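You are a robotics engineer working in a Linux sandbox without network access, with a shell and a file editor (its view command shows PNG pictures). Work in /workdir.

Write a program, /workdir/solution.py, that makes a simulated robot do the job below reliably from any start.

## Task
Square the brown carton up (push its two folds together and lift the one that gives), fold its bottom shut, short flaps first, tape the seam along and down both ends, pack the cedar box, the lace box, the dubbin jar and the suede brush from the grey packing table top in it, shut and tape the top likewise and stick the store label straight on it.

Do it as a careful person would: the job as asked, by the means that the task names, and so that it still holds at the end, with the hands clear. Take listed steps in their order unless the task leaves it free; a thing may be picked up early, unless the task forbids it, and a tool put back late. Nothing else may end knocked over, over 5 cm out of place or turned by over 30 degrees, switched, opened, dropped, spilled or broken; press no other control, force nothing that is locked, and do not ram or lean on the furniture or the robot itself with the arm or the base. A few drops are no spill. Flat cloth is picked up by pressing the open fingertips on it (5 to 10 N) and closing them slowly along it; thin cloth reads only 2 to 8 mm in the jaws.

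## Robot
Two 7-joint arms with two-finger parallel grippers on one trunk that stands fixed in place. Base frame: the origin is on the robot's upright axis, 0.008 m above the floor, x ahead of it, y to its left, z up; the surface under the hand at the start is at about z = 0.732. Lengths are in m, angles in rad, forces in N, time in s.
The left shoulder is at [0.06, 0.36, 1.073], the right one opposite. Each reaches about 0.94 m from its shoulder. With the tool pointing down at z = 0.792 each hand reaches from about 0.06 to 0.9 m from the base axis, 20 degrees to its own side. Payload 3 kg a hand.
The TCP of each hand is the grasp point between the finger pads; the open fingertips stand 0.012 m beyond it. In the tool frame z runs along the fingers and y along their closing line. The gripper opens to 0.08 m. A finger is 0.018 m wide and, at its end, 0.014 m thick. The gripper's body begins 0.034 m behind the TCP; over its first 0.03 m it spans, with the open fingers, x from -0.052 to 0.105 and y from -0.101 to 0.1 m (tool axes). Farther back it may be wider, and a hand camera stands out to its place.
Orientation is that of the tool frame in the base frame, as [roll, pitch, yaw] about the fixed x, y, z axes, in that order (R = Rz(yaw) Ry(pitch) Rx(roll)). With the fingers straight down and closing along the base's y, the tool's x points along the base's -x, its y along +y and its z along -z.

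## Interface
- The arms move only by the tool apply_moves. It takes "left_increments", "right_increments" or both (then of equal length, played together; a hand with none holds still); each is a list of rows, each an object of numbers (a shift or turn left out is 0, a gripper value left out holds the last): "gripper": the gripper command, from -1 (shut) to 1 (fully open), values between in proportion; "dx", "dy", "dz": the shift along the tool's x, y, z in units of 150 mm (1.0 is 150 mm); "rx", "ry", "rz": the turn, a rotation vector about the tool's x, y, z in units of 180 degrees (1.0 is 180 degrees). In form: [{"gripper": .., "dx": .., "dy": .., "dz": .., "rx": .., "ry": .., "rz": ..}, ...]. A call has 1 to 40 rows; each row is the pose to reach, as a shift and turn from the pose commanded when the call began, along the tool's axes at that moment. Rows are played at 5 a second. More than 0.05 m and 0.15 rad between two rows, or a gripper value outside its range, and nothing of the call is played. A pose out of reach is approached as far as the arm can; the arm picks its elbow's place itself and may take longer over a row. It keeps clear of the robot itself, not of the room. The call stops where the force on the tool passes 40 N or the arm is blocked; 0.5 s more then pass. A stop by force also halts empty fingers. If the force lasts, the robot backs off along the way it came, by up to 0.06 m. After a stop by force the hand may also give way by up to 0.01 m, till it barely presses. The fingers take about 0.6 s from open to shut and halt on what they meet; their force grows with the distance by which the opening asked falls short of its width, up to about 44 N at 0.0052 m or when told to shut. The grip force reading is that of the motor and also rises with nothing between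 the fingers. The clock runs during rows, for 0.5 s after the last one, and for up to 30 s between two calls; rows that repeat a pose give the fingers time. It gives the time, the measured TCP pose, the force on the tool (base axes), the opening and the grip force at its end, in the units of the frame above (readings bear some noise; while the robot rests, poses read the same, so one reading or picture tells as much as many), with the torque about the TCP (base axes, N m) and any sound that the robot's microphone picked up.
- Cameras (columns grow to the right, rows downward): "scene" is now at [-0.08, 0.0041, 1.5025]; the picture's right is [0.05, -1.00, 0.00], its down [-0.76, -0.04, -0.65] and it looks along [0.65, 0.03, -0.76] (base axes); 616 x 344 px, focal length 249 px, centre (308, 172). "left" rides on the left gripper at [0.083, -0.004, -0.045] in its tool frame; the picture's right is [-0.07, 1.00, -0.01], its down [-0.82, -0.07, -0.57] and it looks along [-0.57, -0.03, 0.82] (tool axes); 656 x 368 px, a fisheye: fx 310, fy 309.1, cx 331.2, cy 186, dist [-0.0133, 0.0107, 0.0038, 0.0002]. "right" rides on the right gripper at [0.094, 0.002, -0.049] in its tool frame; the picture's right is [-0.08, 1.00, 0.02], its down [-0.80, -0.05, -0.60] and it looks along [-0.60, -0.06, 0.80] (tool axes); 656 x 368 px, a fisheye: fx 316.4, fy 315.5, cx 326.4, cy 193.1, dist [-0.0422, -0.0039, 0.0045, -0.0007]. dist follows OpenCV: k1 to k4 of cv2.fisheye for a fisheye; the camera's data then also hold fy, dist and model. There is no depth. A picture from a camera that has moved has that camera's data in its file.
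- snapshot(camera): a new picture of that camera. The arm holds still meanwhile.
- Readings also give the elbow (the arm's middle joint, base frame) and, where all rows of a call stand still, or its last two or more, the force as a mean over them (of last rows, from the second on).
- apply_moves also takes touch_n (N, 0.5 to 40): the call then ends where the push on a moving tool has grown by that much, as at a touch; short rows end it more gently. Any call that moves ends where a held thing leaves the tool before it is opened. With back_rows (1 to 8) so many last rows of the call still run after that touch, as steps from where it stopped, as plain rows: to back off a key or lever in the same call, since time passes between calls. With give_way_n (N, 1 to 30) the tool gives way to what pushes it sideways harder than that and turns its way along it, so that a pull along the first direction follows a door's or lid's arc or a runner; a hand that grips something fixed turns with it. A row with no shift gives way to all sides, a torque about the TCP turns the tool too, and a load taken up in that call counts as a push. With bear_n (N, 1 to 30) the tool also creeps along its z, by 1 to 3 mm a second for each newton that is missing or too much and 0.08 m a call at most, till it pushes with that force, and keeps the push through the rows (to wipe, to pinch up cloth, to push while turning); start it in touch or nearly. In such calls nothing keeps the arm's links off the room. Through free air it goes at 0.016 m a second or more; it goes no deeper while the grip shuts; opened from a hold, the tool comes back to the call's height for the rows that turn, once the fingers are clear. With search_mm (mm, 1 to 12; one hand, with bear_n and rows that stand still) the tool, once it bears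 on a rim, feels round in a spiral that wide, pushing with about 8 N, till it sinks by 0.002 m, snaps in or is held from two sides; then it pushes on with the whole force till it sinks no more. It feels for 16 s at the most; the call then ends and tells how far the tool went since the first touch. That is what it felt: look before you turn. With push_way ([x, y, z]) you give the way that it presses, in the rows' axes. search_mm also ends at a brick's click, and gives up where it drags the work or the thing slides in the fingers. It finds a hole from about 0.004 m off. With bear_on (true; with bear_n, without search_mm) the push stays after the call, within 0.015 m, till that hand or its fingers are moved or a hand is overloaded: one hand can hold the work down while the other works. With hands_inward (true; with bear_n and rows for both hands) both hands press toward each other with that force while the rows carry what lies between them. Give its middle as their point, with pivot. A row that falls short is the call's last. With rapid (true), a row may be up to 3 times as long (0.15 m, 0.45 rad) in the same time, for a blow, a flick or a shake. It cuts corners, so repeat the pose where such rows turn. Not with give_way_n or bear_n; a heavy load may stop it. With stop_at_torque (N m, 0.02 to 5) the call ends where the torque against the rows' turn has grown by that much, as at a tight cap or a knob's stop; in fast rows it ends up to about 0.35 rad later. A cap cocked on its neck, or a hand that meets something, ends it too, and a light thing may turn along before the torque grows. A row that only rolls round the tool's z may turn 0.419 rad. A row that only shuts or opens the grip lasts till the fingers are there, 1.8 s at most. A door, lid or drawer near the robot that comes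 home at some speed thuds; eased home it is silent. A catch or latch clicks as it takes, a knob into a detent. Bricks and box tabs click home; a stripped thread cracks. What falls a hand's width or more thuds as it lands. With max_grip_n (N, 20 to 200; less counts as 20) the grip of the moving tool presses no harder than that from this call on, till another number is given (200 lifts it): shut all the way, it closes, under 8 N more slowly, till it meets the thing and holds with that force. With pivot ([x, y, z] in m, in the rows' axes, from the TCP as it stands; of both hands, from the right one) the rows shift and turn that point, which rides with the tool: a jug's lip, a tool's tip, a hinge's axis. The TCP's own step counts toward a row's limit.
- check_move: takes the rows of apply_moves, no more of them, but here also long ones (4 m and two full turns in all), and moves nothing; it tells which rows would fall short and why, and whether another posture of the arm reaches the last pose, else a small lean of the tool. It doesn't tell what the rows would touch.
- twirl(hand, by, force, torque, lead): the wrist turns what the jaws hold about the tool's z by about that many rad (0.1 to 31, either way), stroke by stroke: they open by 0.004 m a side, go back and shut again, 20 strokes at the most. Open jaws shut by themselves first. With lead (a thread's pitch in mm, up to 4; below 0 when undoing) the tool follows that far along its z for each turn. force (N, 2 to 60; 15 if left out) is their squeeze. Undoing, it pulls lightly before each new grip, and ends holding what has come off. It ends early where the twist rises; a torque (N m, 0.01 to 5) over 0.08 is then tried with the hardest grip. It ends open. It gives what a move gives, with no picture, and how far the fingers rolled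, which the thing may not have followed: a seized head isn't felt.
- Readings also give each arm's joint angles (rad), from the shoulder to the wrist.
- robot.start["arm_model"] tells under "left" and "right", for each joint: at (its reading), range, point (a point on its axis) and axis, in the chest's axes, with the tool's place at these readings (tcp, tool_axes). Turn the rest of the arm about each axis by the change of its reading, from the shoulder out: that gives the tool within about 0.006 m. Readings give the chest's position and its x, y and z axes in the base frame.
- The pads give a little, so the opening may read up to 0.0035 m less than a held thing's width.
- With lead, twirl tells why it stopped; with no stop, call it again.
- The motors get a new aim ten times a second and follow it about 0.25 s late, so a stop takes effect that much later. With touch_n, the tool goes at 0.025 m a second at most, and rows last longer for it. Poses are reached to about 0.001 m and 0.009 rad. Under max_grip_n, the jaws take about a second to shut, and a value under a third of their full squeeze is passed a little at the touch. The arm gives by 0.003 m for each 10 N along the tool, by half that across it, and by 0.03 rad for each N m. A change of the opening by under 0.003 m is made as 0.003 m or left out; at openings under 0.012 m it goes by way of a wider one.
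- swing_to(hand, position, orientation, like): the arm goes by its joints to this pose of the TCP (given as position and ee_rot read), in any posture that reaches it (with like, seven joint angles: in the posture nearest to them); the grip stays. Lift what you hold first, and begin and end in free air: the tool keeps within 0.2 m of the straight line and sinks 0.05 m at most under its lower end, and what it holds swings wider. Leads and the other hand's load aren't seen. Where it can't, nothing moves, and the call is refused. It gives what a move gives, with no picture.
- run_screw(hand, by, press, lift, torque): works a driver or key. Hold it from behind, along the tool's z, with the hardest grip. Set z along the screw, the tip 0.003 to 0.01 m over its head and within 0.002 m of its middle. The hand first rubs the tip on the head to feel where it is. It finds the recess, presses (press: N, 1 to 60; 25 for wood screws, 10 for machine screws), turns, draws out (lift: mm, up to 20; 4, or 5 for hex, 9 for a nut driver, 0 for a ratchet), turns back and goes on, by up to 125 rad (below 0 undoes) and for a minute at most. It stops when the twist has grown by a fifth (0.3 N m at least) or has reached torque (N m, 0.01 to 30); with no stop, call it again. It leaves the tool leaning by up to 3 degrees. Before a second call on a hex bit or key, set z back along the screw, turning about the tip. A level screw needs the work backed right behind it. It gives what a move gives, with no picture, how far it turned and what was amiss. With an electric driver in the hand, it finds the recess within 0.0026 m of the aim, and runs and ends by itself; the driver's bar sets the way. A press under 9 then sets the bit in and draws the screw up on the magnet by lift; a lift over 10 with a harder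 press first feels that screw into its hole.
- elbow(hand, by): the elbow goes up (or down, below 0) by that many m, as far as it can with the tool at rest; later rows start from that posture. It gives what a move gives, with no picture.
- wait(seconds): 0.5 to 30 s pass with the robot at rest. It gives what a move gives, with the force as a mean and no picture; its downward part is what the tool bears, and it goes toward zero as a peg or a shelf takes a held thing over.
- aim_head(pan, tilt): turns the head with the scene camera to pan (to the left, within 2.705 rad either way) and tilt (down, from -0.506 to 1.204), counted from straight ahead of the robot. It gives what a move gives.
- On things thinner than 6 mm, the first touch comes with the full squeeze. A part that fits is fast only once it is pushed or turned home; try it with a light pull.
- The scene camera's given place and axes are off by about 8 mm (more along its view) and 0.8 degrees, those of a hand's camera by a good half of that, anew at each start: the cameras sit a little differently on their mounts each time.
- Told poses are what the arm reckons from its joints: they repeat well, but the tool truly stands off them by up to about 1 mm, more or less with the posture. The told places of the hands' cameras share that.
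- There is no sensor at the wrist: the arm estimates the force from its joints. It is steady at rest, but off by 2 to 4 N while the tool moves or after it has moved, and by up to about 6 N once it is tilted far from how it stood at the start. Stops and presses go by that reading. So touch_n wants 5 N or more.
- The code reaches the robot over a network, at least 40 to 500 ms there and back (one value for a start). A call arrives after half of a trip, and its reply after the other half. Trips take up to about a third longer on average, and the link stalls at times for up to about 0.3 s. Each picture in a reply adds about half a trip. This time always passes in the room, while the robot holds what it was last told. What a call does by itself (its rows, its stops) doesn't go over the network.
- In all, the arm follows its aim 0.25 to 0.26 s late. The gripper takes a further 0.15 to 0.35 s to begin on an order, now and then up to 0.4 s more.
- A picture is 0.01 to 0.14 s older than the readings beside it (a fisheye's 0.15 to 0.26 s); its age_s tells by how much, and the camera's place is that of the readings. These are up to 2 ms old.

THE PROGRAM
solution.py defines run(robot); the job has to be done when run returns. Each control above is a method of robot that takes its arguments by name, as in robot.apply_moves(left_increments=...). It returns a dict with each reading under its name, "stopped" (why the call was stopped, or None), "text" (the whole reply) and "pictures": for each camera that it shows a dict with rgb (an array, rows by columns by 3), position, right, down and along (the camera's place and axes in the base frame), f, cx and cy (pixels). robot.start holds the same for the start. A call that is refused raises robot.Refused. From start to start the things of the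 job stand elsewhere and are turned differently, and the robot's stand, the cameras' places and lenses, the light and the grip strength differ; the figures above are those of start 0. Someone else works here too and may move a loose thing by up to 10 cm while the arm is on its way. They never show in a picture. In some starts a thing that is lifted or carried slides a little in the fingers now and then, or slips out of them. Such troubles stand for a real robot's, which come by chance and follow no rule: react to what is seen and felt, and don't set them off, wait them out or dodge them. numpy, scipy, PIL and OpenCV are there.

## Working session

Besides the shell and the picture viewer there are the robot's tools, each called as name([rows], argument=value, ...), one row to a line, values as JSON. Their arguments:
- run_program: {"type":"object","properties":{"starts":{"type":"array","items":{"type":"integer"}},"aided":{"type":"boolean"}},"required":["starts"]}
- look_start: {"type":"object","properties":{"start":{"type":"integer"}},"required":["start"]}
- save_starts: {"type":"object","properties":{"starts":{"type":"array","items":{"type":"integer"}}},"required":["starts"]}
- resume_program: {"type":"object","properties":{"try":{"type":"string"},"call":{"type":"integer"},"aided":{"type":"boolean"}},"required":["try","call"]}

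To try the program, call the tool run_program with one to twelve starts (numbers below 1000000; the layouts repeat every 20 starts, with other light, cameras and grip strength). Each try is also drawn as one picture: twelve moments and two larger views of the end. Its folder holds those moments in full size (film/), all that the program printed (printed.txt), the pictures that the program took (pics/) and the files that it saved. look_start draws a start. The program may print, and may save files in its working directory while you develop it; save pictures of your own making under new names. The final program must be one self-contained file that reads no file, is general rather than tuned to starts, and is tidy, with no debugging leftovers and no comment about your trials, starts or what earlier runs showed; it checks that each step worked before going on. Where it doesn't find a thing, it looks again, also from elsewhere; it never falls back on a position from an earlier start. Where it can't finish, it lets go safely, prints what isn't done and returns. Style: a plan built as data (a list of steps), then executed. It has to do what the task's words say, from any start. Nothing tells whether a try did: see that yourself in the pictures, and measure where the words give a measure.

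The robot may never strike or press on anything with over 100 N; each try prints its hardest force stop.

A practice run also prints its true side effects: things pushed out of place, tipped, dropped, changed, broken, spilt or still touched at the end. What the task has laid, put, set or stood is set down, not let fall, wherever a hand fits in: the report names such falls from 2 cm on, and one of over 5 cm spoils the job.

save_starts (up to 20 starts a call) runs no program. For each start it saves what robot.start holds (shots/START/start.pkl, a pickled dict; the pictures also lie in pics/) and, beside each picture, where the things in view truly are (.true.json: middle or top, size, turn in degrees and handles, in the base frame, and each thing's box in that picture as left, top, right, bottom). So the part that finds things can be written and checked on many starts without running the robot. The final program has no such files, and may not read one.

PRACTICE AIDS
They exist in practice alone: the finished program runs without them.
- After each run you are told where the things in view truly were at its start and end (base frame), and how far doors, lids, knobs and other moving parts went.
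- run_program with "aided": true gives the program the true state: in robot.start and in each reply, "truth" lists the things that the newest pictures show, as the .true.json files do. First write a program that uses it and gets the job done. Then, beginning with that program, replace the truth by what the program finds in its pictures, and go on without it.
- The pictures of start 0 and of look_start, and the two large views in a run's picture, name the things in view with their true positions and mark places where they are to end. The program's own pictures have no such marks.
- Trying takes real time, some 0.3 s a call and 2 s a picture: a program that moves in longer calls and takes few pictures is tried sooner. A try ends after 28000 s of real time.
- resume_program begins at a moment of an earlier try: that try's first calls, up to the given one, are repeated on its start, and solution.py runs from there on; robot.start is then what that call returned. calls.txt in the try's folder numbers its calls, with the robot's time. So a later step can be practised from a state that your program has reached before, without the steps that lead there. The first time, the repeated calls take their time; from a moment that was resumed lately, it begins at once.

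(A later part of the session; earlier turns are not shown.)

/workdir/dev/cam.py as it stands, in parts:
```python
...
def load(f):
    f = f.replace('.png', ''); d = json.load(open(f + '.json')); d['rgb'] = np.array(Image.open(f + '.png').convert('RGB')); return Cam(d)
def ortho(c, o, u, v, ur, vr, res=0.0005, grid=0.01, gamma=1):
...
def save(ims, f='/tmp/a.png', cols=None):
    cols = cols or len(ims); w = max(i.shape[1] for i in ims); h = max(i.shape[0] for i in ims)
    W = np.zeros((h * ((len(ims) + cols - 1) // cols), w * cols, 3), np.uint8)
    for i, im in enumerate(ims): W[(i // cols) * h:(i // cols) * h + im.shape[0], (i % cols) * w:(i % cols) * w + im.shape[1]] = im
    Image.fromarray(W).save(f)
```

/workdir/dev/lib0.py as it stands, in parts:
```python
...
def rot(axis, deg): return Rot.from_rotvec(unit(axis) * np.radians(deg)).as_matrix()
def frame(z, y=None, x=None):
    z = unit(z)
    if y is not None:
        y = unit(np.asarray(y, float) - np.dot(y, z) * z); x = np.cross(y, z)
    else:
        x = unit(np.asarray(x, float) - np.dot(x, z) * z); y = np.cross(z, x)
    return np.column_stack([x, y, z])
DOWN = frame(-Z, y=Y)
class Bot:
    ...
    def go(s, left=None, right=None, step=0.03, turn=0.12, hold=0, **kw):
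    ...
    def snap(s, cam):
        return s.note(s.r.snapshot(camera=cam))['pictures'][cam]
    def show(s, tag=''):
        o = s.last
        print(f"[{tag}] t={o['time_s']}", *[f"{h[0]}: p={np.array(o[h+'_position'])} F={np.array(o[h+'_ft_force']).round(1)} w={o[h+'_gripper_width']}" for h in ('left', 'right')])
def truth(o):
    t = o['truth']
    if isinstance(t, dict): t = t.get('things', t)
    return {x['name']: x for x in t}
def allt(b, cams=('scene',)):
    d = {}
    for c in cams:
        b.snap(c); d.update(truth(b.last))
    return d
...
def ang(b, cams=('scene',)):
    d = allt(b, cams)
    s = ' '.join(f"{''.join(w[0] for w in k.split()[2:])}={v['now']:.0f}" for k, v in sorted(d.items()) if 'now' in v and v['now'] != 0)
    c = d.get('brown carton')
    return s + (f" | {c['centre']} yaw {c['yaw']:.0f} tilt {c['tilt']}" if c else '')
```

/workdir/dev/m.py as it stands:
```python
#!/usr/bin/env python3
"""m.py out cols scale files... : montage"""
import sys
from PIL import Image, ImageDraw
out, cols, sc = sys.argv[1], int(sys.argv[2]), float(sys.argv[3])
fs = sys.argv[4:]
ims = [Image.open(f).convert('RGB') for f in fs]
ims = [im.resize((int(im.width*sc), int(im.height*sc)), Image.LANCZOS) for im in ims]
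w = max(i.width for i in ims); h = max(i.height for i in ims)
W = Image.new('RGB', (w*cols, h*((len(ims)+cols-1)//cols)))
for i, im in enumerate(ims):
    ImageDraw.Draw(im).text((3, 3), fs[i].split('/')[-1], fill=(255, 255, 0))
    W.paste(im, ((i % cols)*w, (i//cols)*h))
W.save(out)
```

run_program(starts=[9], aided=true)

```text
start 9: the program ran to its end; ended at 37 s after 29 calls; force stops 1, the hardest at 45 N; side effects: none; picture: runs/007_start9/film.png
truly, at the start (base frame, m): brown carton middle [0.39, 0.039, 0.735], turned -78.0 degrees; cedar box middle [0.634, 0.083, 0.751], turned 39.0 degrees; brown carton inside top [0.346, 0.03, 0.812], turned -78.0 degrees; lace box middle [0.626, 0.29, 0.746], turned 1.0 degrees; dubbin jar middle [0.602, -0.054, 0.755], turned -179.0 degrees; suede brush middle [0.462, 0.365, 0.749], turned -175.0 degrees; store label middle [0.467, -0.526, 0.808], turned -121.0 degrees; brown carton back top flap middle [0.507, -0.09, 0.744], turned to 0.0 degrees (shut 90.0, open 0.0); brown carton back wall middle [0.42, -0.108, 0.744], turned to 178.0 degrees (shut 90.0, open 0.0); red tape gun middle [0.517, -0.351, 0.762], turned -29.0 degrees; brown carton back bottom flap middle [0.333, -0.126, 0.744], turned to 0.0 degrees (shut 90.0, open 0.0); store box lid middle [0.867, 0.328, 0.86], turned -92.0 degrees; brown carton front top flap middle [0.477, 0.057, 0.735], turned to 0.0 degrees (shut 90.0, open 0.0); brown carton left top flap middle [0.466, 0.09, 0.741], turned to 0.0 degrees (shut 90.0, open 0.0); brown carton left wall middle [0.383, 0.073, 0.741], turned to 2.0 degrees (shut 90.0, open 0.0); store box middle [0.867, 0.328, 0.801], turned -92.0 degrees
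truly, at the end (base frame, m): brown carton middle [0.387, 0.049, 0.735], turned -78.0 degrees; cedar box middle [0.634, 0.083, 0.751], turned 39.0 degrees; brown carton inside top [0.343, 0.039, 0.812], turned -78.0 degrees; lace box middle [0.626, 0.29, 0.746], turned 1.0 degrees; dubbin jar middle [0.602, -0.054, 0.755], turned -179.0 degrees; store label middle [0.467, -0.526, 0.808], turned -121.0 degrees; brown carton left wall middle [0.379, 0.083, 0.745], turned to 4.9 degrees (shut 90.0, open 0.0); brown carton left top flap middle [0.462, 0.101, 0.745], turned to 0.0 degrees (shut 90.0, open 0.0); brown carton left bottom flap middle [0.296, 0.065, 0.745], turned to 0.0 degrees (shut 90.0, open 0.0); brown carton right wall middle [0.426, -0.132, 0.741], turned to 4.9 degrees (shut 90.0, open 0.0); brown carton front top flap middle [0.474, 0.068, 0.735], turned to 0.0 degrees (shut 90.0, open 0.0); brown carton front bottom flap middle [0.3, 0.03, 0.735], turned to 0.0 degrees (shut 90.0, open 0.0); brown carton back wall middle [0.419, -0.097, 0.752], turned to 175.1 degrees (shut 90.0, open 0.0); brown carton right top flap middle [0.509, -0.114, 0.741], turned to -0.0 degrees (shut 90.0, open 0.0); brown carton right bottom flap middle [0.343, -0.15, 0.741], turned to -0.0 degrees (shut 90.0, open 0.0); red tape gun middle [0.517, -0.351, 0.762], turned -29.0 degrees
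truly, parts that move: brown carton back top flap turns from 90 (shut) to 0 (open) degrees: 0 at the start, 0 to 0 on the way, -0 at the end; brown carton back wall turns from 90 (shut) to 0 (open) degrees: 178 at the start, 150.5 to 178 on the way, 175.1 at the end; brown carton back bottom flap turns from 90 (shut) to 0 (open) degrees: 0 at the start, 0 to 0 on the way, 0 at the end; brown carton front top flap turns from 90 (shut) to 0 (open) degrees: 0 at the start, 0 to 0 on the way, 0 at the end; brown carton left top flap turns from 90 (shut) to 0 (open) degrees: 0 at the start, 0 to 0 on the way, 0 at the end; brown carton left wall turns from 90 (shut) to 0 (open) degrees: 2 at the start, 2 to 29.5 on the way, 4.9 at the end; brown carton left bottom flap turns from 90 (shut) to 0 (open) degrees: 0 at the start, 0 to 0 on the way, 0 at the end; brown carton front bottom flap turns from 90 (shut) to 0 (open) degrees: 0 at the start, 0 to 0 on the way, 0 at the end
[above] t=3.7 l: p=[0.3601 0.1767 0.865 ] F=[ 0.9 -0.2 -0.9] w=0.0 r: p=[ 0.4503 -0.2452  0.865 ] F=[-1.3 -0.1 -0.7] w=0.0
[down] t=6.1 l: p=[0.3629 0.1657 0.7457] F=[ 0.6 -0.6  0.9] w=0.0 r: p=[ 0.4479 -0.235   0.7449] F=[-1.  -0.2  1. ] w=0.0
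[in] t=7.4 l: p=[0.3647 0.1563 0.7456] F=[0.8 0.6 1.2] w=0.0 r: p=[ 0.4469 -0.2255  0.745 ] F=[-0.5 -1.7 -0.1] w=0.0
0.006 0 [0.7, 1.4, 1.2] [0.5, -1.9, 0.0] bw=178 lw=2 | [0.389, 0.04, 0.735] yaw -78 tilt 0
0.004 0 [0.1, 4.4, 2.1] [1.6, -5.6, -0.1] bw=178 lw=2 | [0.388, 0.041, 0.735] yaw -78 tilt 0
0.002 0 [-0.3, 6.5, 2.5] [1.6, -7.4, 0.3] bw=178 lw=2 | [0.388, 0.042, 0.735] yaw -78 tilt 0
0.0 0.0 [-0.9, 8.9, 2.9] [2.3, -10.5, 0.3] bw=178 lw=2 | [0.388, 0.043, 0.735] yaw -78 tilt 0
0.0 0.005 [-0.9, 9.1, 3.3] [2.6, -9.5, -1.1] bw=178 lw=2 | [0.387, 0.043, 0.735] yaw -78 tilt 0
-0.001 0.015 [-1.3, 10.7, 3.4] [2.5, -11.0, -1.3] bw=178 lw=2 | [0.388, 0.044, 0.738] yaw -78 tilt 2
-0.004 0.03 [-1.6, 12.8, 4.1] [3.2, -13.7, -0.8] bw=178 lw=2 | [0.387, 0.044, 0.741] yaw -78 tilt 3
-0.012 0.05 [-2.5, 17.2, 5.1] [2.8, -19.3, 2.2] bw=161 lw=19 | [0.387, 0.045, 0.735] yaw -78 tilt 0
-0.025 0.07 [-3.7, 21.7, 6.4] [3.8, -24.2, 7.7] bw=152 lw=28 | [0.387, 0.046, 0.735] yaw -78 tilt 0
  !! right stopped stopped in row 4 (right hand): the force on the tool passed its limit at 45 N (the readings are from after the stop); the commanded pose is now the measured one err [ 0.0072 -0.0259  0.0004] 0.017 
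-0.05 0.08 [-0.9, 4.2, 2.0] [0.5, -4.4, 0.1] bw=150 lw=30 | [0.386, 0.05, 0.736] yaw -78 tilt 0
[back] t=26.0 l: p=[0.3616 0.1657 0.7459] F=[ 0.2 -1.2  1.6] w=0.0 r: p=[ 0.4485 -0.2336  0.8351] F=[-0.1  0.  -0.9] w=0.0
bw=175 lw=5 rw=5 | [0.387, 0.049, 0.735] yaw -78 tilt 0
bw=175 lw=5 rw=5 | [0.387, 0.049, 0.735] yaw -78 tilt 0
```

```bash
cd /workdir/dev
cat > e2.py <<'EOF'
def run(robot):
    b = Bot(robot); T = truth(robot.start)
    c = T['brown carton']; zt = c['foot_top_z'][0]
    u = rot(Z, c['yaw']) @ X; v = np.cross(Z, u)
    A = np.array(c['centre']) - 0.11 * u; A[2] = zt     # fold that stays
    B = A + 0.37 * u
    def RLf(tl): return frame(u * np.sin(np.radians(tl)) - Z * np.cos(np.radians(tl)), x=-u)
    def RRf(tl): return frame(-u * np.sin(np.radians(tl)) - Z * np.cos(np.radians(tl)), x=u)
    RL, RR = RLf(0), RRf(0)
    def tcp(tip, R): return tip - 0.012 * R[:, 2]
    b.go(left=[(tcp(A - 0.03 * u + 0.12 * Z, RL), RL, 0)], right=[(tcp(B + 0.03 * u + 0.12 * Z, RR), RR, 0)])
    b.go(left=[(tcp(A - 0.02 * u, RL), RL, 0)], right=[(tcp(B + 0.02 * u, RR), RR, 0)], step=0.015)
    b.go(left=[(tcp(A - 0.006 * u, RL), RL, 0)], right=[(tcp(B + 0.006 * u, RR), RR, 0)], step=0.005, hold=2); b.show('in')
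    A0 = A + 0.004 * Z
    def st(th, phi, tl, tr, sq, lift=0.0):
        """th opening, phi = slope of the diagonal"""
        d = np.sqrt(0.22 ** 2 + 0.15 ** 2 + 2 * 0.22 * 0.15 * np.cos(np.radians(th))) - sq
        a = np.degrees(np.arctan2(0.15 * np.sin(np.radians(th)), 0.22 + 0.15 * np.cos(np.radians(th))))
        if phi is None: phi = a
        mid = A0 + 0.185 * u
        e = u * np.cos(np.radians(phi)) + Z * np.sin(np.radians(phi))
        pa = A0 + Z * (0.22 * np.sin(np.radians(a - phi)) + lift) + u * (0.22 - 0.22 * np.cos(np.radians(a - phi))); pb = pa + d * e
        Ra, Rb = RLf(tl), RRf(tr)
        return (pa + Ra @ [0.009, 0, -0.008], Ra, 0), (pb + Rb @ [0.009, 0, -0.004], Rb, 0)
    def do(*a):
        l, r = st(*a); b.go(left=[l], right=[r], step=0.008, hold=2); print(a, b.last['left_ft_force'], b.last['right_ft_force'], ang(b))
    do(5, 4, 0, 0, 0.005); do(15, 8, 0, 0, 0.005); do(30, 14, 0, 0, 0.003); do(45, 19, 0, 0, 0.002)
    do(55, 12, 10, 0, 0.0, 0.003); do(70, 5, 20, 0, 0.0, 0.005); do(90, 0, 25, 10, 0, 0.005)
    allt(b, ('left', 'right'))
    do(105, 0, 30, 10, 0, 0.005); do(120, 0, 32, 10, 0, 0.005)
    do(105, 0, 30, 10, 0, 0.001); do(90, 0, 25, 10, 0, 0.0); do(75, 0, 25, 10, 0, 0.0); do(60, 0, 25, 10, 0, 0.0)
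    b.go(left=[(b.cmd['left'][0] - 0.03 * u + 0.1 * Z, RLf(25))], right=[(b.cmd['right'][0] + 0.03 * u + 0.1 * Z, RRf(10))])
    print(ang(b))
    robot.wait(seconds=10)
    print(ang(b))
EOF
cat lib0.py e2.py > ../solution.py
```

```text
(no output)
```

run_program(starts=[9], aided=true)

```text
start 9: the program ran to its end; ended at 46 s after 35 calls; force stops 0; side effects: none; picture: runs/008_start9/film.png
truly, at the start (base frame, m): brown carton middle [0.39, 0.039, 0.735], turned -78.0 degrees; cedar box middle [0.634, 0.083, 0.751], turned 39.0 degrees; brown carton inside top [0.346, 0.03, 0.812], turned -78.0 degrees; lace box middle [0.626, 0.29, 0.746], turned 1.0 degrees; dubbin jar middle [0.602, -0.054, 0.755], turned -179.0 degrees; suede brush middle [0.462, 0.365, 0.749], turned -175.0 degrees; store label middle [0.467, -0.526, 0.808], turned -121.0 degrees; brown carton back top flap middle [0.507, -0.09, 0.744], turned to 0.0 degrees (shut 90.0, open 0.0); brown carton back wall middle [0.42, -0.108, 0.744], turned to 178.0 degrees (shut 90.0, open 0.0); red tape gun middle [0.517, -0.351, 0.762], turned -29.0 degrees; brown carton back bottom flap middle [0.333, -0.126, 0.744], turned to 0.0 degrees (shut 90.0, open 0.0); store box lid middle [0.867, 0.328, 0.86], turned -92.0 degrees; brown carton front top flap middle [0.477, 0.057, 0.735], turned to 0.0 degrees (shut 90.0, open 0.0); brown carton left top flap middle [0.466, 0.09, 0.741], turned to 0.0 degrees (shut 90.0, open 0.0); brown carton left wall middle [0.383, 0.073, 0.741], turned to 2.0 degrees (shut 90.0, open 0.0); store box middle [0.867, 0.328, 0.801], turned -92.0 degrees
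truly, at the end (base frame, m): brown carton middle [0.386, 0.052, 0.735], turned -78.0 degrees; cedar box middle [0.634, 0.083, 0.751], turned 39.0 degrees; brown carton inside top [0.343, 0.043, 0.812], turned -78.0 degrees; lace box middle [0.626, 0.29, 0.746], turned 1.0 degrees; dubbin jar middle [0.602, -0.054, 0.755], turned -179.0 degrees; suede brush middle [0.462, 0.365, 0.749], turned -175.0 degrees; store label middle [0.467, -0.526, 0.808], turned -121.0 degrees; brown carton left wall middle [0.373, 0.115, 0.796], turned to 50.7 degrees (shut 90.0, open 0.0); brown carton left top flap middle [0.456, 0.132, 0.796], turned to 0.1 degrees (shut 90.0, open 0.0); brown carton left bottom flap middle [0.29, 0.097, 0.796], turned to 0.1 degrees (shut 90.0, open 0.0); brown carton right wall middle [0.42, -0.103, 0.794], turned to 50.7 degrees (shut 90.0, open 0.0); brown carton right top flap middle [0.503, -0.086, 0.794], turned to 0.0 degrees (shut 90.0, open 0.0); brown carton right bottom flap middle [0.336, -0.121, 0.794], turned to 0.0 degrees (shut 90.0, open 0.0); brown carton back wall middle [0.406, -0.041, 0.855], turned to 129.3 degrees (shut 90.0, open 0.0); brown carton back top flap middle [0.493, -0.022, 0.855], turned to 0.0 degrees (shut 90.0, open 0.0); brown carton back bottom flap middle [0.319, -0.059, 0.855], turned to 0.0 degrees (shut 90.0, open 0.0)
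truly, parts that move: brown carton back top flap turns from 90 (shut) to 0 (open) degrees: 0 at the start, 0 to 0 on the way, 0 at the end; brown carton back wall turns from 90 (shut) to 0 (open) degrees: 178 at the start, 58.8 to 178 on the way, 129.3 at the end; brown carton back bottom flap turns from 90 (shut) to 0 (open) degrees: 0 at the start, 0 to 0 on the way, 0 at the end; brown carton front top flap turns from 90 (shut) to 0 (open) degrees: 0 at the start, 0 to 0 on the way, 0 at the end; brown carton left top flap turns from 90 (shut) to 0 (open) degrees: 0 at the start, 0 to 0.1 on the way, 0.1 at the end; brown carton left wall turns from 90 (shut) to 0 (open) degrees: 2 at the start, 2 to 121.2 on the way, 50.7 at the end; brown carton left bottom flap turns from 90 (shut) to 0 (open) degrees: 0 at the start, 0 to 0.1 on the way, 0.1 at the end; brown carton front bottom flap turns from 90 (shut) to 0 (open) degrees: 0 at the start, 0 to 0 on the way, 0 at the end
[in] t=7.6 l: p=[0.3656 0.1545 0.7456] F=[-0.7  7.   5.3] w=0.0 r: p=[ 0.4457 -0.2241  0.7451] F=[ 1.6 -8.5 -0.2] w=0.0
(5, 4, 0, 0, 0.005) [-1.9, 10.0, 25.3] [1.4, -11.1, -1.5] bw=178 lw=2 | [0.389, 0.04, 0.738] yaw -78 tilt 1
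(15, 8, 0, 0, 0.005) [-2.5, 13.0, 26.8] [2.9, -13.4, -0.3] bw=166 lw=14 | [0.389, 0.041, 0.735] yaw -78 tilt 0
(30, 14, 0, 0, 0.003) [-2.6, 12.9, 26.1] [1.6, -14.0, 4.3] bw=151 lw=29 | [0.389, 0.04, 0.735] yaw -78 tilt 0
(45, 19, 0, 0, 0.002) [-0.4, 11.5, 14.5] [1.7, -14.1, 9.5] bw=136 lw=44 | [0.389, 0.04, 0.735] yaw -78 tilt 0
(55, 12, 10, 0, 0.0, 0.003) [-1.0, 6.1, -1.2] [1.3, -6.3, 3.1] bw=126 lw=54 | [0.388, 0.038, 0.755] yaw -77 tilt 11
(70, 5, 20, 0, 0.0, 0.005) [-0.7, 3.9, -1.6] [0.0, -3.4, 0.1] bw=109 lw=71 | [0.39, 0.031, 0.78] yaw -78 tilt 24
(90, 0, 25, 10, 0, 0.005) [0.5, 0.8, 0.8] [0.7, -2.8, -1.5] bw=88 lw=92 rw=92 | [0.392, 0.022, 0.801] yaw -77 tilt 37
(105, 0, 30, 10, 0, 0.005) [0.0, -0.1, -1.2] [0.7, -2.8, -1.4] bw=73 lw=107 rw=107 | [0.393, 0.018, 0.808] yaw -77 tilt 41
(120, 0, 32, 10, 0, 0.005) [0.5, -0.5, -0.7] [2.0, -2.6, -0.7] bw=59 lw=121 rw=121 | [0.394, 0.015, 0.813] yaw -78 tilt 45
(105, 0, 30, 10, 0, 0.001) [1.7, -1.4, 0.0] [-0.3, -2.0, 2.9] bw=75 lw=105 rw=105 | [0.393, 0.021, 0.808] yaw -78 tilt 42
(90, 0, 25, 10, 0, 0.0) [-0.6, 0.4, -0.4] [0.3, -0.9, -0.5] bw=90 lw=90 rw=90 | [0.392, 0.026, 0.802] yaw -78 tilt 38
(75, 0, 25, 10, 0, 0.0) [-0.6, 0.1, 2.5] [1.1, -0.9, 0.3] bw=106 lw=74 rw=74 | [0.39, 0.032, 0.794] yaw -78 tilt 33
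(60, 0, 25, 10, 0, 0.0) [0.9, -0.1, 1.9] [0.1, 0.0, 0.4] bw=130 lw=50 rw=50 | [0.39, 0.036, 0.785] yaw -78 tilt 27
bw=129 lbf=0 ltf=0 lw=51 rw=51 | [0.386, 0.052, 0.735] yaw -78 tilt 0
bw=129 lbf=0 ltf=0 lw=51 rw=51 | [0.386, 0.052, 0.735] yaw -78 tilt 0
```

```bash
cd /workdir/dev
python3 - <<'EOF'
s=open('e2.py').read()
i=s.index("    do(5, 4,")
s=s[:i]+'''    def mv(*aa):
        w = [st(*a) for a in aa]; b.go(left=[x[0] for x in w], right=[x[1] for x in w], step=0.008)
    mv((5, 4, 0, 0, 0.005, 0.003), (15, 8, 0, 0, 0.004, 0.003), (30, 14, 0, 0, 0.002, 0.003), (45, 19, 0, 0, 0.0, 0.003), (55, 12, 10, 0, 0.0, 0.004), (70, 5, 20, 0, 0.0, 0.005), (90, 0, 25, 10, 0, 0.005), (105, 0, 30, 10, 0, 0.005), (120, 0, 32, 10, 0, 0.005))
    robot.wait(seconds=30); robot.wait(seconds=30)
    mv((105, 0, 30, 10, 0, 0.001))
    do(90, 0, 25, 10, 0, 0.0); do(80, 0, 25, 10, 0, 0.0); do(70, 0, 25, 10, 0, 0.0)
    mv((90, 0, 25, 10, 0, 0.005), (105, 0, 30, 10, 0, 0.005), (120, 0, 32, 10, 0, 0.005))
    do(130, 0, 42, 10, 0, 0.005); do(140, 0, 55, 10, 0, 0.005); do(150, 0, 70, 10, 0, 0.005)
    allt(b, ('left', 'right'))
    mv((140, 0, 55, 10, 0, 0.005), (130, 0, 42, 10, 0, 0.005), (120, 0, 32, 10, 0, 0.002))
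    do(105, 0, 30, 10, 0, 0.001); do(90, 0, 25, 10, 0, 0.0); do(75, 0, 25, 10, 0, 0.0); do(60, 0, 25, 10, 0, 0.0)
    b.go(left=[(b.cmd['left'][0] - 0.03 * u + 0.1 * Z, RLf(25))], right=[(b.cmd['right'][0] + 0.03 * u + 0.1 * Z, RRf(10))])
    print(ang(b))
'''
open('e2b.py','w').write(s)
EOF
cat lib0.py e2b.py > ../solution.py
```

```text
(no output)
```

run_program(starts=[9], aided=true)

```text
start 9: the program ran to its end; ended at 100 s after 33 calls; force stops 3, the hardest at 50 N; side effects: none; picture: runs/009_start9/film.png
truly, at the start (base frame, m): brown carton middle [0.39, 0.039, 0.735], turned -78.0 degrees; cedar box middle [0.634, 0.083, 0.751], turned 39.0 degrees; brown carton inside top [0.346, 0.03, 0.812], turned -78.0 degrees; lace box middle [0.626, 0.29, 0.746], turned 1.0 degrees; dubbin jar middle [0.602, -0.054, 0.755], turned -179.0 degrees; suede brush middle [0.462, 0.365, 0.749], turned -175.0 degrees; store label middle [0.467, -0.526, 0.808], turned -121.0 degrees; brown carton back top flap middle [0.507, -0.09, 0.744], turned to 0.0 degrees (shut 90.0, open 0.0); brown carton back wall middle [0.42, -0.108, 0.744], turned to 178.0 degrees (shut 90.0, open 0.0); red tape gun middle [0.517, -0.351, 0.762], turned -29.0 degrees; brown carton back bottom flap middle [0.333, -0.126, 0.744], turned to 0.0 degrees (shut 90.0, open 0.0); store box lid middle [0.867, 0.328, 0.86], turned -92.0 degrees; brown carton front top flap middle [0.477, 0.057, 0.735], turned to 0.0 degrees (shut 90.0, open 0.0); brown carton left top flap middle [0.466, 0.09, 0.741], turned to 0.0 degrees (shut 90.0, open 0.0); brown carton left wall middle [0.383, 0.073, 0.741], turned to 2.0 degrees (shut 90.0, open 0.0); store box middle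 [0.867, 0.328, 0.801], turned -92.0 degrees
truly, at the end (base frame, m): brown carton middle [0.387, 0.043, 0.735], turned -78.0 degrees; cedar box middle [0.634, 0.083, 0.751], turned 39.0 degrees; brown carton inside top [0.344, 0.034, 0.812], turned -78.0 degrees; lace box middle [0.626, 0.29, 0.746], turned 1.0 degrees; dubbin jar middle [0.602, -0.054, 0.755], turned -179.0 degrees; suede brush middle [0.462, 0.365, 0.749], turned -175.0 degrees; store label middle [0.467, -0.526, 0.808], turned -121.0 degrees; brown carton left wall middle [0.371, 0.123, 0.806], turned to 66.2 degrees (shut 90.0, open 0.0); brown carton left top flap middle [0.454, 0.141, 0.806], turned to 0.1 degrees (shut 90.0, open 0.0); brown carton left bottom flap middle [0.287, 0.105, 0.806], turned to 0.1 degrees (shut 90.0, open 0.0); brown carton right wall middle [0.417, -0.096, 0.805], turned to 66.2 degrees (shut 90.0, open 0.0); brown carton back wall middle [0.4, -0.016, 0.876], turned to 113.8 degrees (shut 90.0, open 0.0); brown carton right top flap middle [0.5, -0.078, 0.805], turned to 0.0 degrees (shut 90.0, open 0.0); brown carton right bottom flap middle [0.334, -0.113, 0.805], turned to 0.0 degrees (shut 90.0, open 0.0); brown carton back top flap middle [0.487, 0.003, 0.876], turned to 0.1 degrees (shut 90.0, open 0.0); brown carton back bottom flap middle [0.313, -0.034, 0.876], turned to 0.1 degrees (shut 90.0, open 0.0)
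truly, parts that move: brown carton back top flap turns from 90 (shut) to 0 (open) degrees: 0 at the start, 0 to 0.1 on the way, 0.1 at the end; brown carton back wall turns from 90 (shut) to 0 (open) degrees: 178 at the start, 45 to 178 on the way, 113.8 at the end; brown carton back bottom flap turns from 90 (shut) to 0 (open) degrees: 0 at the start, 0 to 0.1 on the way, 0.1 at the end; brown carton front top flap turns from 90 (shut) to 0 (open) degrees: 0 at the start, 0 to 0 on the way, 0 at the end; brown carton left top flap turns from 90 (shut) to 0 (open) degrees: 0 at the start, 0 to 0.1 on the way, 0.1 at the end; brown carton left wall turns from 90 (shut) to 0 (open) degrees: 2 at the start, 2 to 135 on the way, 66.2 at the end; brown carton left bottom flap turns from 90 (shut) to 0 (open) degrees: 0 at the start, 0 to 0.1 on the way, 0.1 at the end; brown carton front bottom flap turns from 90 (shut) to 0 (open) degrees: 0 at the start, 0 to 0.1 on the way, 0.1 at the end
 limit at 40 N (the readings are from after the stop); the commanded pose is now the measured one err [-0.0108  0.0501 -0.1384] 0.536 
  !! right stopped stopped in row 11 (left hand): the force on the tool passed its limit at 40 N (the readings are from after the stop); the commanded pose is now the measured one err [ 0.0179 -0.0813 -0.0789] 0.182 
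  !! left stopped stopped in row 8 (right hand): the force on the tool passed its limit at 41 N (the readings are from after the stop); the commanded pose is now the measured one err [-0.0112  0.0425 -0.0858] 0.353 
  !! right stopped stopped in row 8 (right hand): the force on the tool passed its limit at 41 N (the readings are from after the stop); the commanded pose is now the measured one err [ 0.0144 -0.0558 -0.0391] 0.121 
(90, 0, 25, 10, 0, 0.0) [-2.8, 6.9, 2.5] [1.9, -12.3, 11.7] bw=90 lw=90 rw=90 | [0.394, 0.019, 0.797] yaw -78 tilt 34
(80, 0, 25, 10, 0, 0.0) [-2.1, 9.6, 5.0] [3.6, -11.9, 13.7] bw=100 lw=80 rw=80 | [0.393, 0.023, 0.791] yaw -78 tilt 31
(70, 0, 25, 10, 0, 0.0) [-1.1, 10.1, 5.4] [3.4, -10.8, 9.9] bw=111 lw=69 rw=69 | [0.392, 0.027, 0.785] yaw -78 tilt 27
(130, 0, 42, 10, 0, 0.005) [0.4, 1.9, 1.5] [2.5, -2.1, 1.9] bw=47 fbf=0 lw=133 | [0.395, 0.01, 0.812] yaw -78 tilt 45
(140, 0, 55, 10, 0, 0.005) [-7.1, 30.8, -0.5] [5.9, -33.3, 6.3] bw=45 fbf=0 lw=135 | [0.394, 0.019, 0.811] yaw -78 tilt 44
  !! left stopped stopped in row 2 (right hand): the force on the tool passed its limit at 50 N (the readings are from after the stop); the commanded pose is now the measured one err [0.0009 0.006  0.0092] 0.246 
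  !! right stopped stopped in row 2 (right hand): the force on the tool passed its limit at 50 N (the readings are from after the stop); the commanded pose is now the measured one err [ 0.0098 -0.0398  0.011 ] 0.014 
(150, 0, 70, 10, 0, 0.005) [-1.5, 4.9, 2.9] [1.7, -4.0, 0.5] bw=45 fbf=0 lw=135 | [0.394, 0.02, 0.811] yaw -78 tilt 44
(105, 0, 30, 10, 0, 0.001) [-2.6, 14.4, 12.3] [-0.1, -5.9, 11.1] bw=74 lw=106 rw=106 | [0.393, 0.017, 0.805] yaw -78 tilt 40
(90, 0, 25, 10, 0, 0.0) [-4.7, 19.1, 14.3] [0.3, -8.2, 13.0] bw=90 lw=90 rw=90 | [0.392, 0.022, 0.797] yaw -78 tilt 35
(75, 0, 25, 10, 0, 0.0) [-5.0, 18.4, 10.1] [0.0, -10.1, 9.3] bw=106 fbf=0 lw=74 rw=74 | [0.391, 0.027, 0.789] yaw -78 tilt 30
(60, 0, 25, 10, 0, 0.0) [-3.6, 16.4, 7.9] [2.5, -9.8, 7.2] bw=121 lw=59 rw=59 | [0.39, 0.031, 0.779] yaw -78 tilt 24
bbf=0 btf=0 bw=114 lbf=0 ltf=0 lw=66 rw=66 | [0.387, 0.043, 0.735] yaw -78 tilt 0
```

```bash
cd /workdir/dev
python3 -c "
from cam import *
from scipy.spatial.transform import Rotation as Rot
P='../runs/002_start0/pics/'
R=Rot.from_euler('z',-9,degrees=True).as_matrix()
ims=[]
for n,z in (('012',0.785),('015',0.785),('012',0.773),('030',0.785)):
    ims.append(ortho(load(P+n+'_right'),[0.563,-0.223,z],R[:,0],R[:,1],(-0.17,0.17),(-0.08,0.08),0.0004,gamma=0.7))
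save(ims,cols=2)
"
```

```text
(no output)
```

View /tmp/a.png

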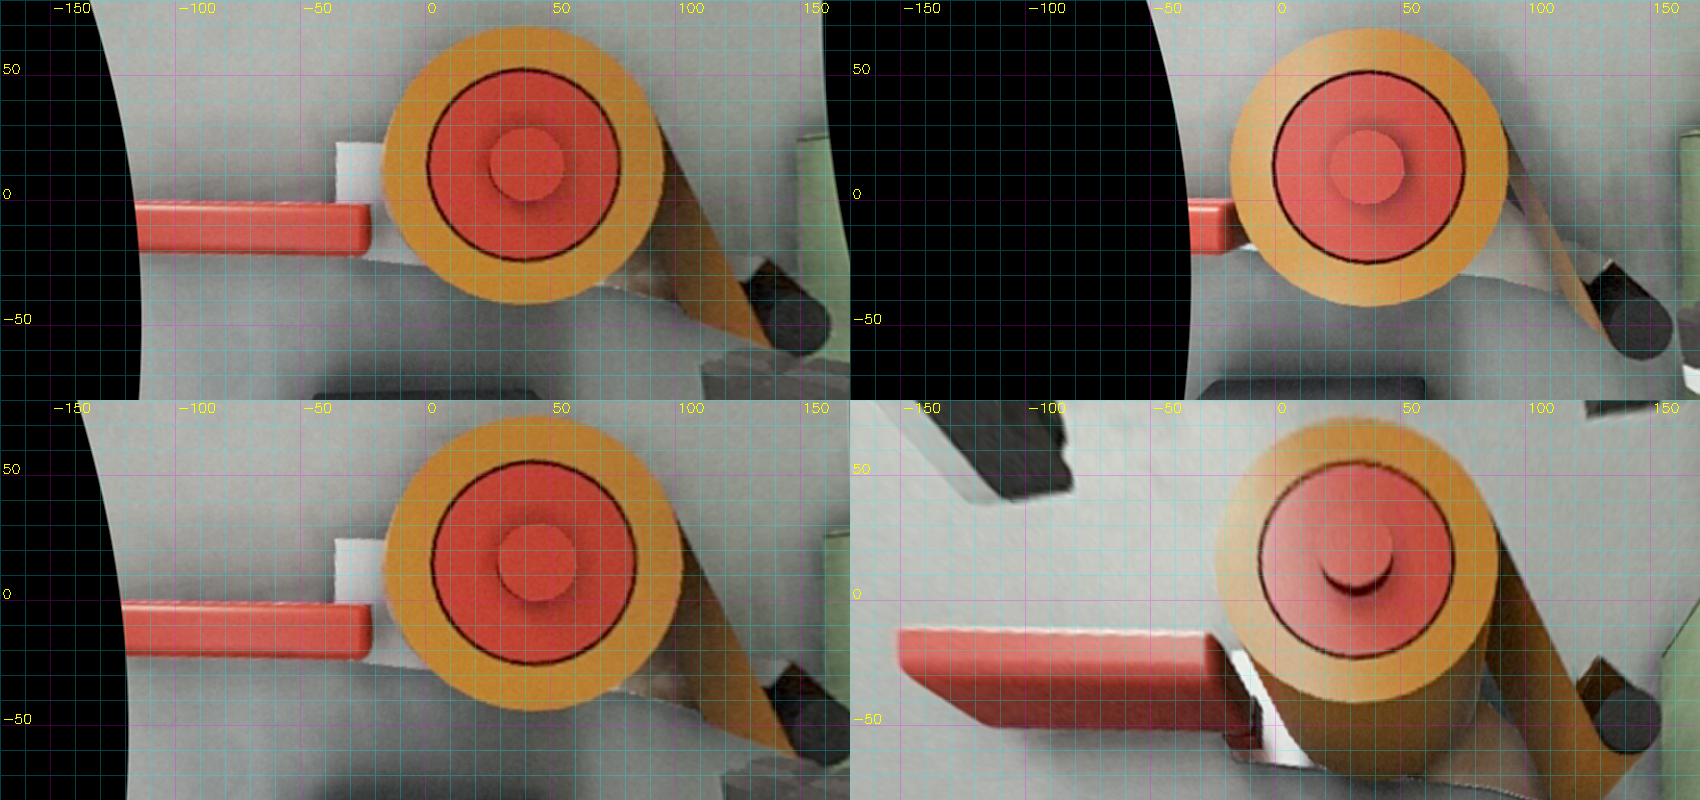

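```bash
cd /workdir/dev
cat >> lib0.py <<'EOF'
CAMP = {'left': np.array([0.083, -0.004, -0.045]), 'right': np.array([0.094, 0.002, -0.049])}
CAMR = {'left': np.array([[-0.07, 1, -0.01], [-0.82, -0.07, -0.57], [-0.57, -0.03, 0.82]]), 'right': np.array([[-0.08, 1, 0.02], [-0.8, -0.05, -0.6], [-0.6, -0.06, 0.8]])}
def lookpose(h, eye, at, down=Z):
    """tool pose that puts the camera at eye, looking at `at`, picture-down ~ down"""
    Rc = frame(np.asarray(at, float) - eye, y=down)
    Ct = frame(CAMR[h][2], y=CAMR[h][1])
    R = Rc @ Ct.T
    return np.asarray(eye, float) - R @ CAMP[h], R
EOF
cat > e4.py <<'EOF'
def run(robot):
    b = Bot(robot); T = truth(robot.start)
    g = T['red tape gun']; G = rot(Z, g['yaw']); gc = np.array(g['centre'])
    hp = np.array([-0.048, -0.017, 0.0])
    p = gc + G @ hp; R = G @ DOWN
    b.go(right=[(p + 0.1 * Z, R, 0.06), (p + 0.03 * Z, R, 0.06)]); b.go(right=[(p, R, 0.06)], step=0.01)
    b.go(right=[(p, R, 0.0)], hold=5); b.show('grip'); print(b.last['right_grasp_force'])
    b.snap('right')
    b.go(right=[(p + 0.2 * Z, R, 0.0)], step=0.02, hold=3); b.show('lift'); print(b.last['right_moment'], allt(b, ('scene', 'right'))['red tape gun'])
    # gun pose: columns = gun axes
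    def gp(roller, Gm): return roller + Gm @ (hp - [0.141, -0.05, 0]), Gm @ DOWN
    def Gm(pitch): return rot(Y, pitch) @ np.column_stack([X, Z, -Y])
    P = np.array([0.6, -0.03, 0.9])
    b.go(right=[(*gp(P + [0, -0.1, 0.05], Gm(45)), 0.0), (*gp(P, Gm(70)), 0.0)], hold=3); b.show('up'); print(b.last['right_joint angles'], b.last['right_moment'])
    for eye in ([0, 0.16, 0.02], [0.12, 0.10, 0.0], [-0.10, 0.11, 0.0]):
        q = lookpose('left', P + eye, P + [0, 0, 0.035])
        b.go(left=[(*q, 0.08)]); b.snap('left'); print(b.last['left_joint angles'], truth(b.last).get('red tape gun'))
EOF
cat lib0.py e4.py > ../solution.py
```

```text
(no output)
```

run_program(starts=[0], aided=true)

```text
start 0: the program ran to its end; ended at 24 s after 14 calls; force stops 1, the hardest at 68 N; side effects: kit gun is still touched; picture: runs/010_start0/film.png
truly, at the start (base frame, m): brown carton middle [0.487, 0.106, 0.734], turned -2.0 degrees; cedar box middle [0.541, 0.416, 0.75], turned -110.0 degrees; brown carton inside top [0.485, 0.061, 0.81], turned -2.0 degrees; lace box middle [0.725, 0.322, 0.745], turned -136.0 degrees; dubbin jar middle [0.53, 0.291, 0.754], turned -115.0 degrees; suede brush middle [0.418, 0.425, 0.748], turned 98.0 degrees; store label middle [0.503, -0.375, 0.807], turned -97.0 degrees; brown carton left top flap middle [0.455, 0.192, 0.74], turned to 0.0 degrees (shut 90.0, open 0.0); brown carton front top flap middle [0.49, 0.194, 0.734], turned to 0.0 degrees (shut 90.0, open 0.0); brown carton left bottom flap middle [0.448, 0.022, 0.74], turned to 0.0 degrees (shut 90.0, open 0.0); brown carton front bottom flap middle [0.483, 0.017, 0.734], turned to 0.0 degrees (shut 90.0, open 0.0); brown carton back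 top flap middle [0.64, 0.188, 0.743], turned to 0.0 degrees (shut 90.0, open 0.0); brown carton left wall middle [0.452, 0.107, 0.74], turned to 2.0 degrees (shut 90.0, open 0.0); brown carton back bottom flap middle [0.633, 0.01, 0.743], turned to 0.0 degrees (shut 90.0, open 0.0); red tape gun middle [0.563, -0.223, 0.761], turned -9.0 degrees; brown carton back wall middle [0.636, 0.099, 0.743], turned to 178.0 degrees (shut 90.0, open 0.0)
truly, at the end (base frame, m): cedar box middle [0.541, 0.416, 0.75], turned -110.0 degrees; brown carton inside top [0.485, 0.061, 0.81], turned -2.0 degrees; dubbin jar middle [0.53, 0.291, 0.754], turned -115.0 degrees; suede brush middle [0.418, 0.425, 0.748], turned 98.0 degrees; store label middle [0.503, -0.375, 0.807], turned -97.0 degrees; red tape gun middle [0.599, -0.022, 1.051], turned 1.0 degrees; brown carton back bottom flap middle [0.633, 0.01, 0.743], turned to 0.0 degrees (shut 90.0, open 0.0); brown carton front bottom flap middle [0.483, 0.017, 0.734], turned to 0.0 degrees (shut 90.0, open 0.0); brown carton back wall middle [0.636, 0.099, 0.743], turned to 178.0 degrees (shut 90.0, open 0.0); brown carton left bottom flap middle [0.448, 0.022, 0.74], turned to 0.0 degrees (shut 90.0, open 0.0); brown carton left wall middle [0.452, 0.107, 0.74], turned to 2.0 degrees (shut 90.0, open 0.0); brown carton back top flap middle [0.64, 0.188, 0.743], turned to 0.0 degrees (shut 90.0, open 0.0); brown carton front top flap middle [0.49, 0.194, 0.734], turned to 0.0 degrees (shut 90.0, open 0.0); brown carton left top flap middle [0.455, 0.192, 0.74], turned to 0.0 degrees (shut 90.0, open 0.0); leaflet middle [0.913, 0.034, 0.864], turned -94.0 degrees
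truly, parts that move: brown carton left top flap turns from 90 (shut) to 0 (open) degrees: 0 at the start, 0 to 0 on the way, 0 at the end; brown carton front top flap turns from 90 (shut) to 0 (open) degrees: 0 at the start, 0 to 0 on the way, 0 at the end; brown carton left bottom flap turns from 90 (shut) to 0 (open) degrees: 0 at the start, 0 to 0 on the way, 0 at the end; brown carton front bottom flap turns from 90 (shut) to 0 (open) degrees: 0 at the start, 0 to 0 on the way, 0 at the end; brown carton back top flap turns from 90 (shut) to 0 (open) degrees: 0 at the start, 0 to 0 on the way, 0 at the end; brown carton left wall turns from 90 (shut) to 0 (open) degrees: 2 at the start, 2 to 2 on the way, 2 at the end; brown carton back bottom flap turns from 90 (shut) to 0 (open) degrees: 0 at the start, 0 to 0 on the way, 0 at the end; brown carton back wall turns from 90 (shut) to 0 (open) degrees: 178 at the start, 178 to 178 on the way, 178 at the end
  !! right stopped stopped in row 3 (right hand): the force on the tool passed its limit at 68 N (the readings are from after the stop); the commanded pose is now the measured one err [ 0.0015 -0.0011  0.0092] 0.033 
[grip] t=6.0 l: p=[0.484  0.3422 0.9731] F=[0.  0.4 0. ] w=0.0801 r: p=[ 0.5144 -0.2334  0.7702] F=[ 0.6 -0.6  0.1] w=0.0219
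44.0
[lift] t=9.2 l: p=[0.4841 0.3422 0.973 ] F=[-0.1  0.3 -0.4] w=0.0801 r: p=[ 0.5128 -0.2328  0.9607] F=[ 1.  -0.6 -4.1] w=0.0219
[0.23, 0.2, -0.06] {'name': 'red tape gun', 'centre': [0.561, -0.223, 0.953], 'size': [0.307, 0.125, 0.058], 'yaw': -9.0, 'tilt': 0, 'foot_top_z': [0.923, 0.983], 'handles': [[0.466, -0.226, 0.953]]}
[up] t=14.3 l: p=[0.484  0.3421 0.9731] F=[-0.2  0.5 -0.9] w=0.0801 r: p=[ 0.5662 -0.0303  1.089 ] F=[ 4.2 -0.4 -5.5] w=0.0219
[0.454, 0.175, -0.194, 2.199, 1.785, 1.414, 0.405] [0.05, -0.07, 0.23]
[0.326, 0.346, -0.017, 2.037, 1.388, 1.016, -2.168] {'name': 'red tape gun', 'centre': [0.599, -0.022, 1.051], 'size': [0.307, 0.125, 0.058], 'yaw': 1.0, 'tilt': 90, 'foot_top_z': [0.886, 1.217], 'handles': [[0.55, -0.023, 1.133]]}
[0.215, 1.299, 0.103, 0.494, 0.892, 2.035, -1.977] {'name': 'red tape gun', 'centre': [0.599, -0.022, 1.051], 'size': [0.307, 0.125, 0.058], 'yaw': 1.0, 'tilt': 90, 'foot_top_z': [0.885, 1.217], 'handles': [[0.55, -0.022, 1.133]]}
[0.447, 0.169, 0.101, 2.327, 2.637, 0.585, -2.758] {'name': 'red tape gun', 'centre': [0.599, -0.022, 1.051], 'size': [0.307, 0.125, 0.058], 'yaw': 1.0, 'tilt': 90, 'foot_top_z': [0.886, 1.217], 'handles': [[0.55, -0.023, 1.133]]}
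```

```bash
cd /workdir; P=runs/010_start0/pics; ls $P/*.png | tr '\n' ' '; dev/m.py /tmp/a.png 2 1.3 $(ls $P/*right.png | sed -n 2p) $(ls $P/*left.png | tail -3)
```

```text
runs/010_start0/pics/000_left.png runs/010_start0/pics/000_right.png runs/010_start0/pics/000_scene.png runs/010_start0/pics/005_right.png runs/010_start0/pics/007_scene.png runs/010_start0/pics/008_right.png runs/010_start0/pics/012_left.png runs/010_start0/pics/015_left.png runs/010_start0/pics/017_left.png 
```

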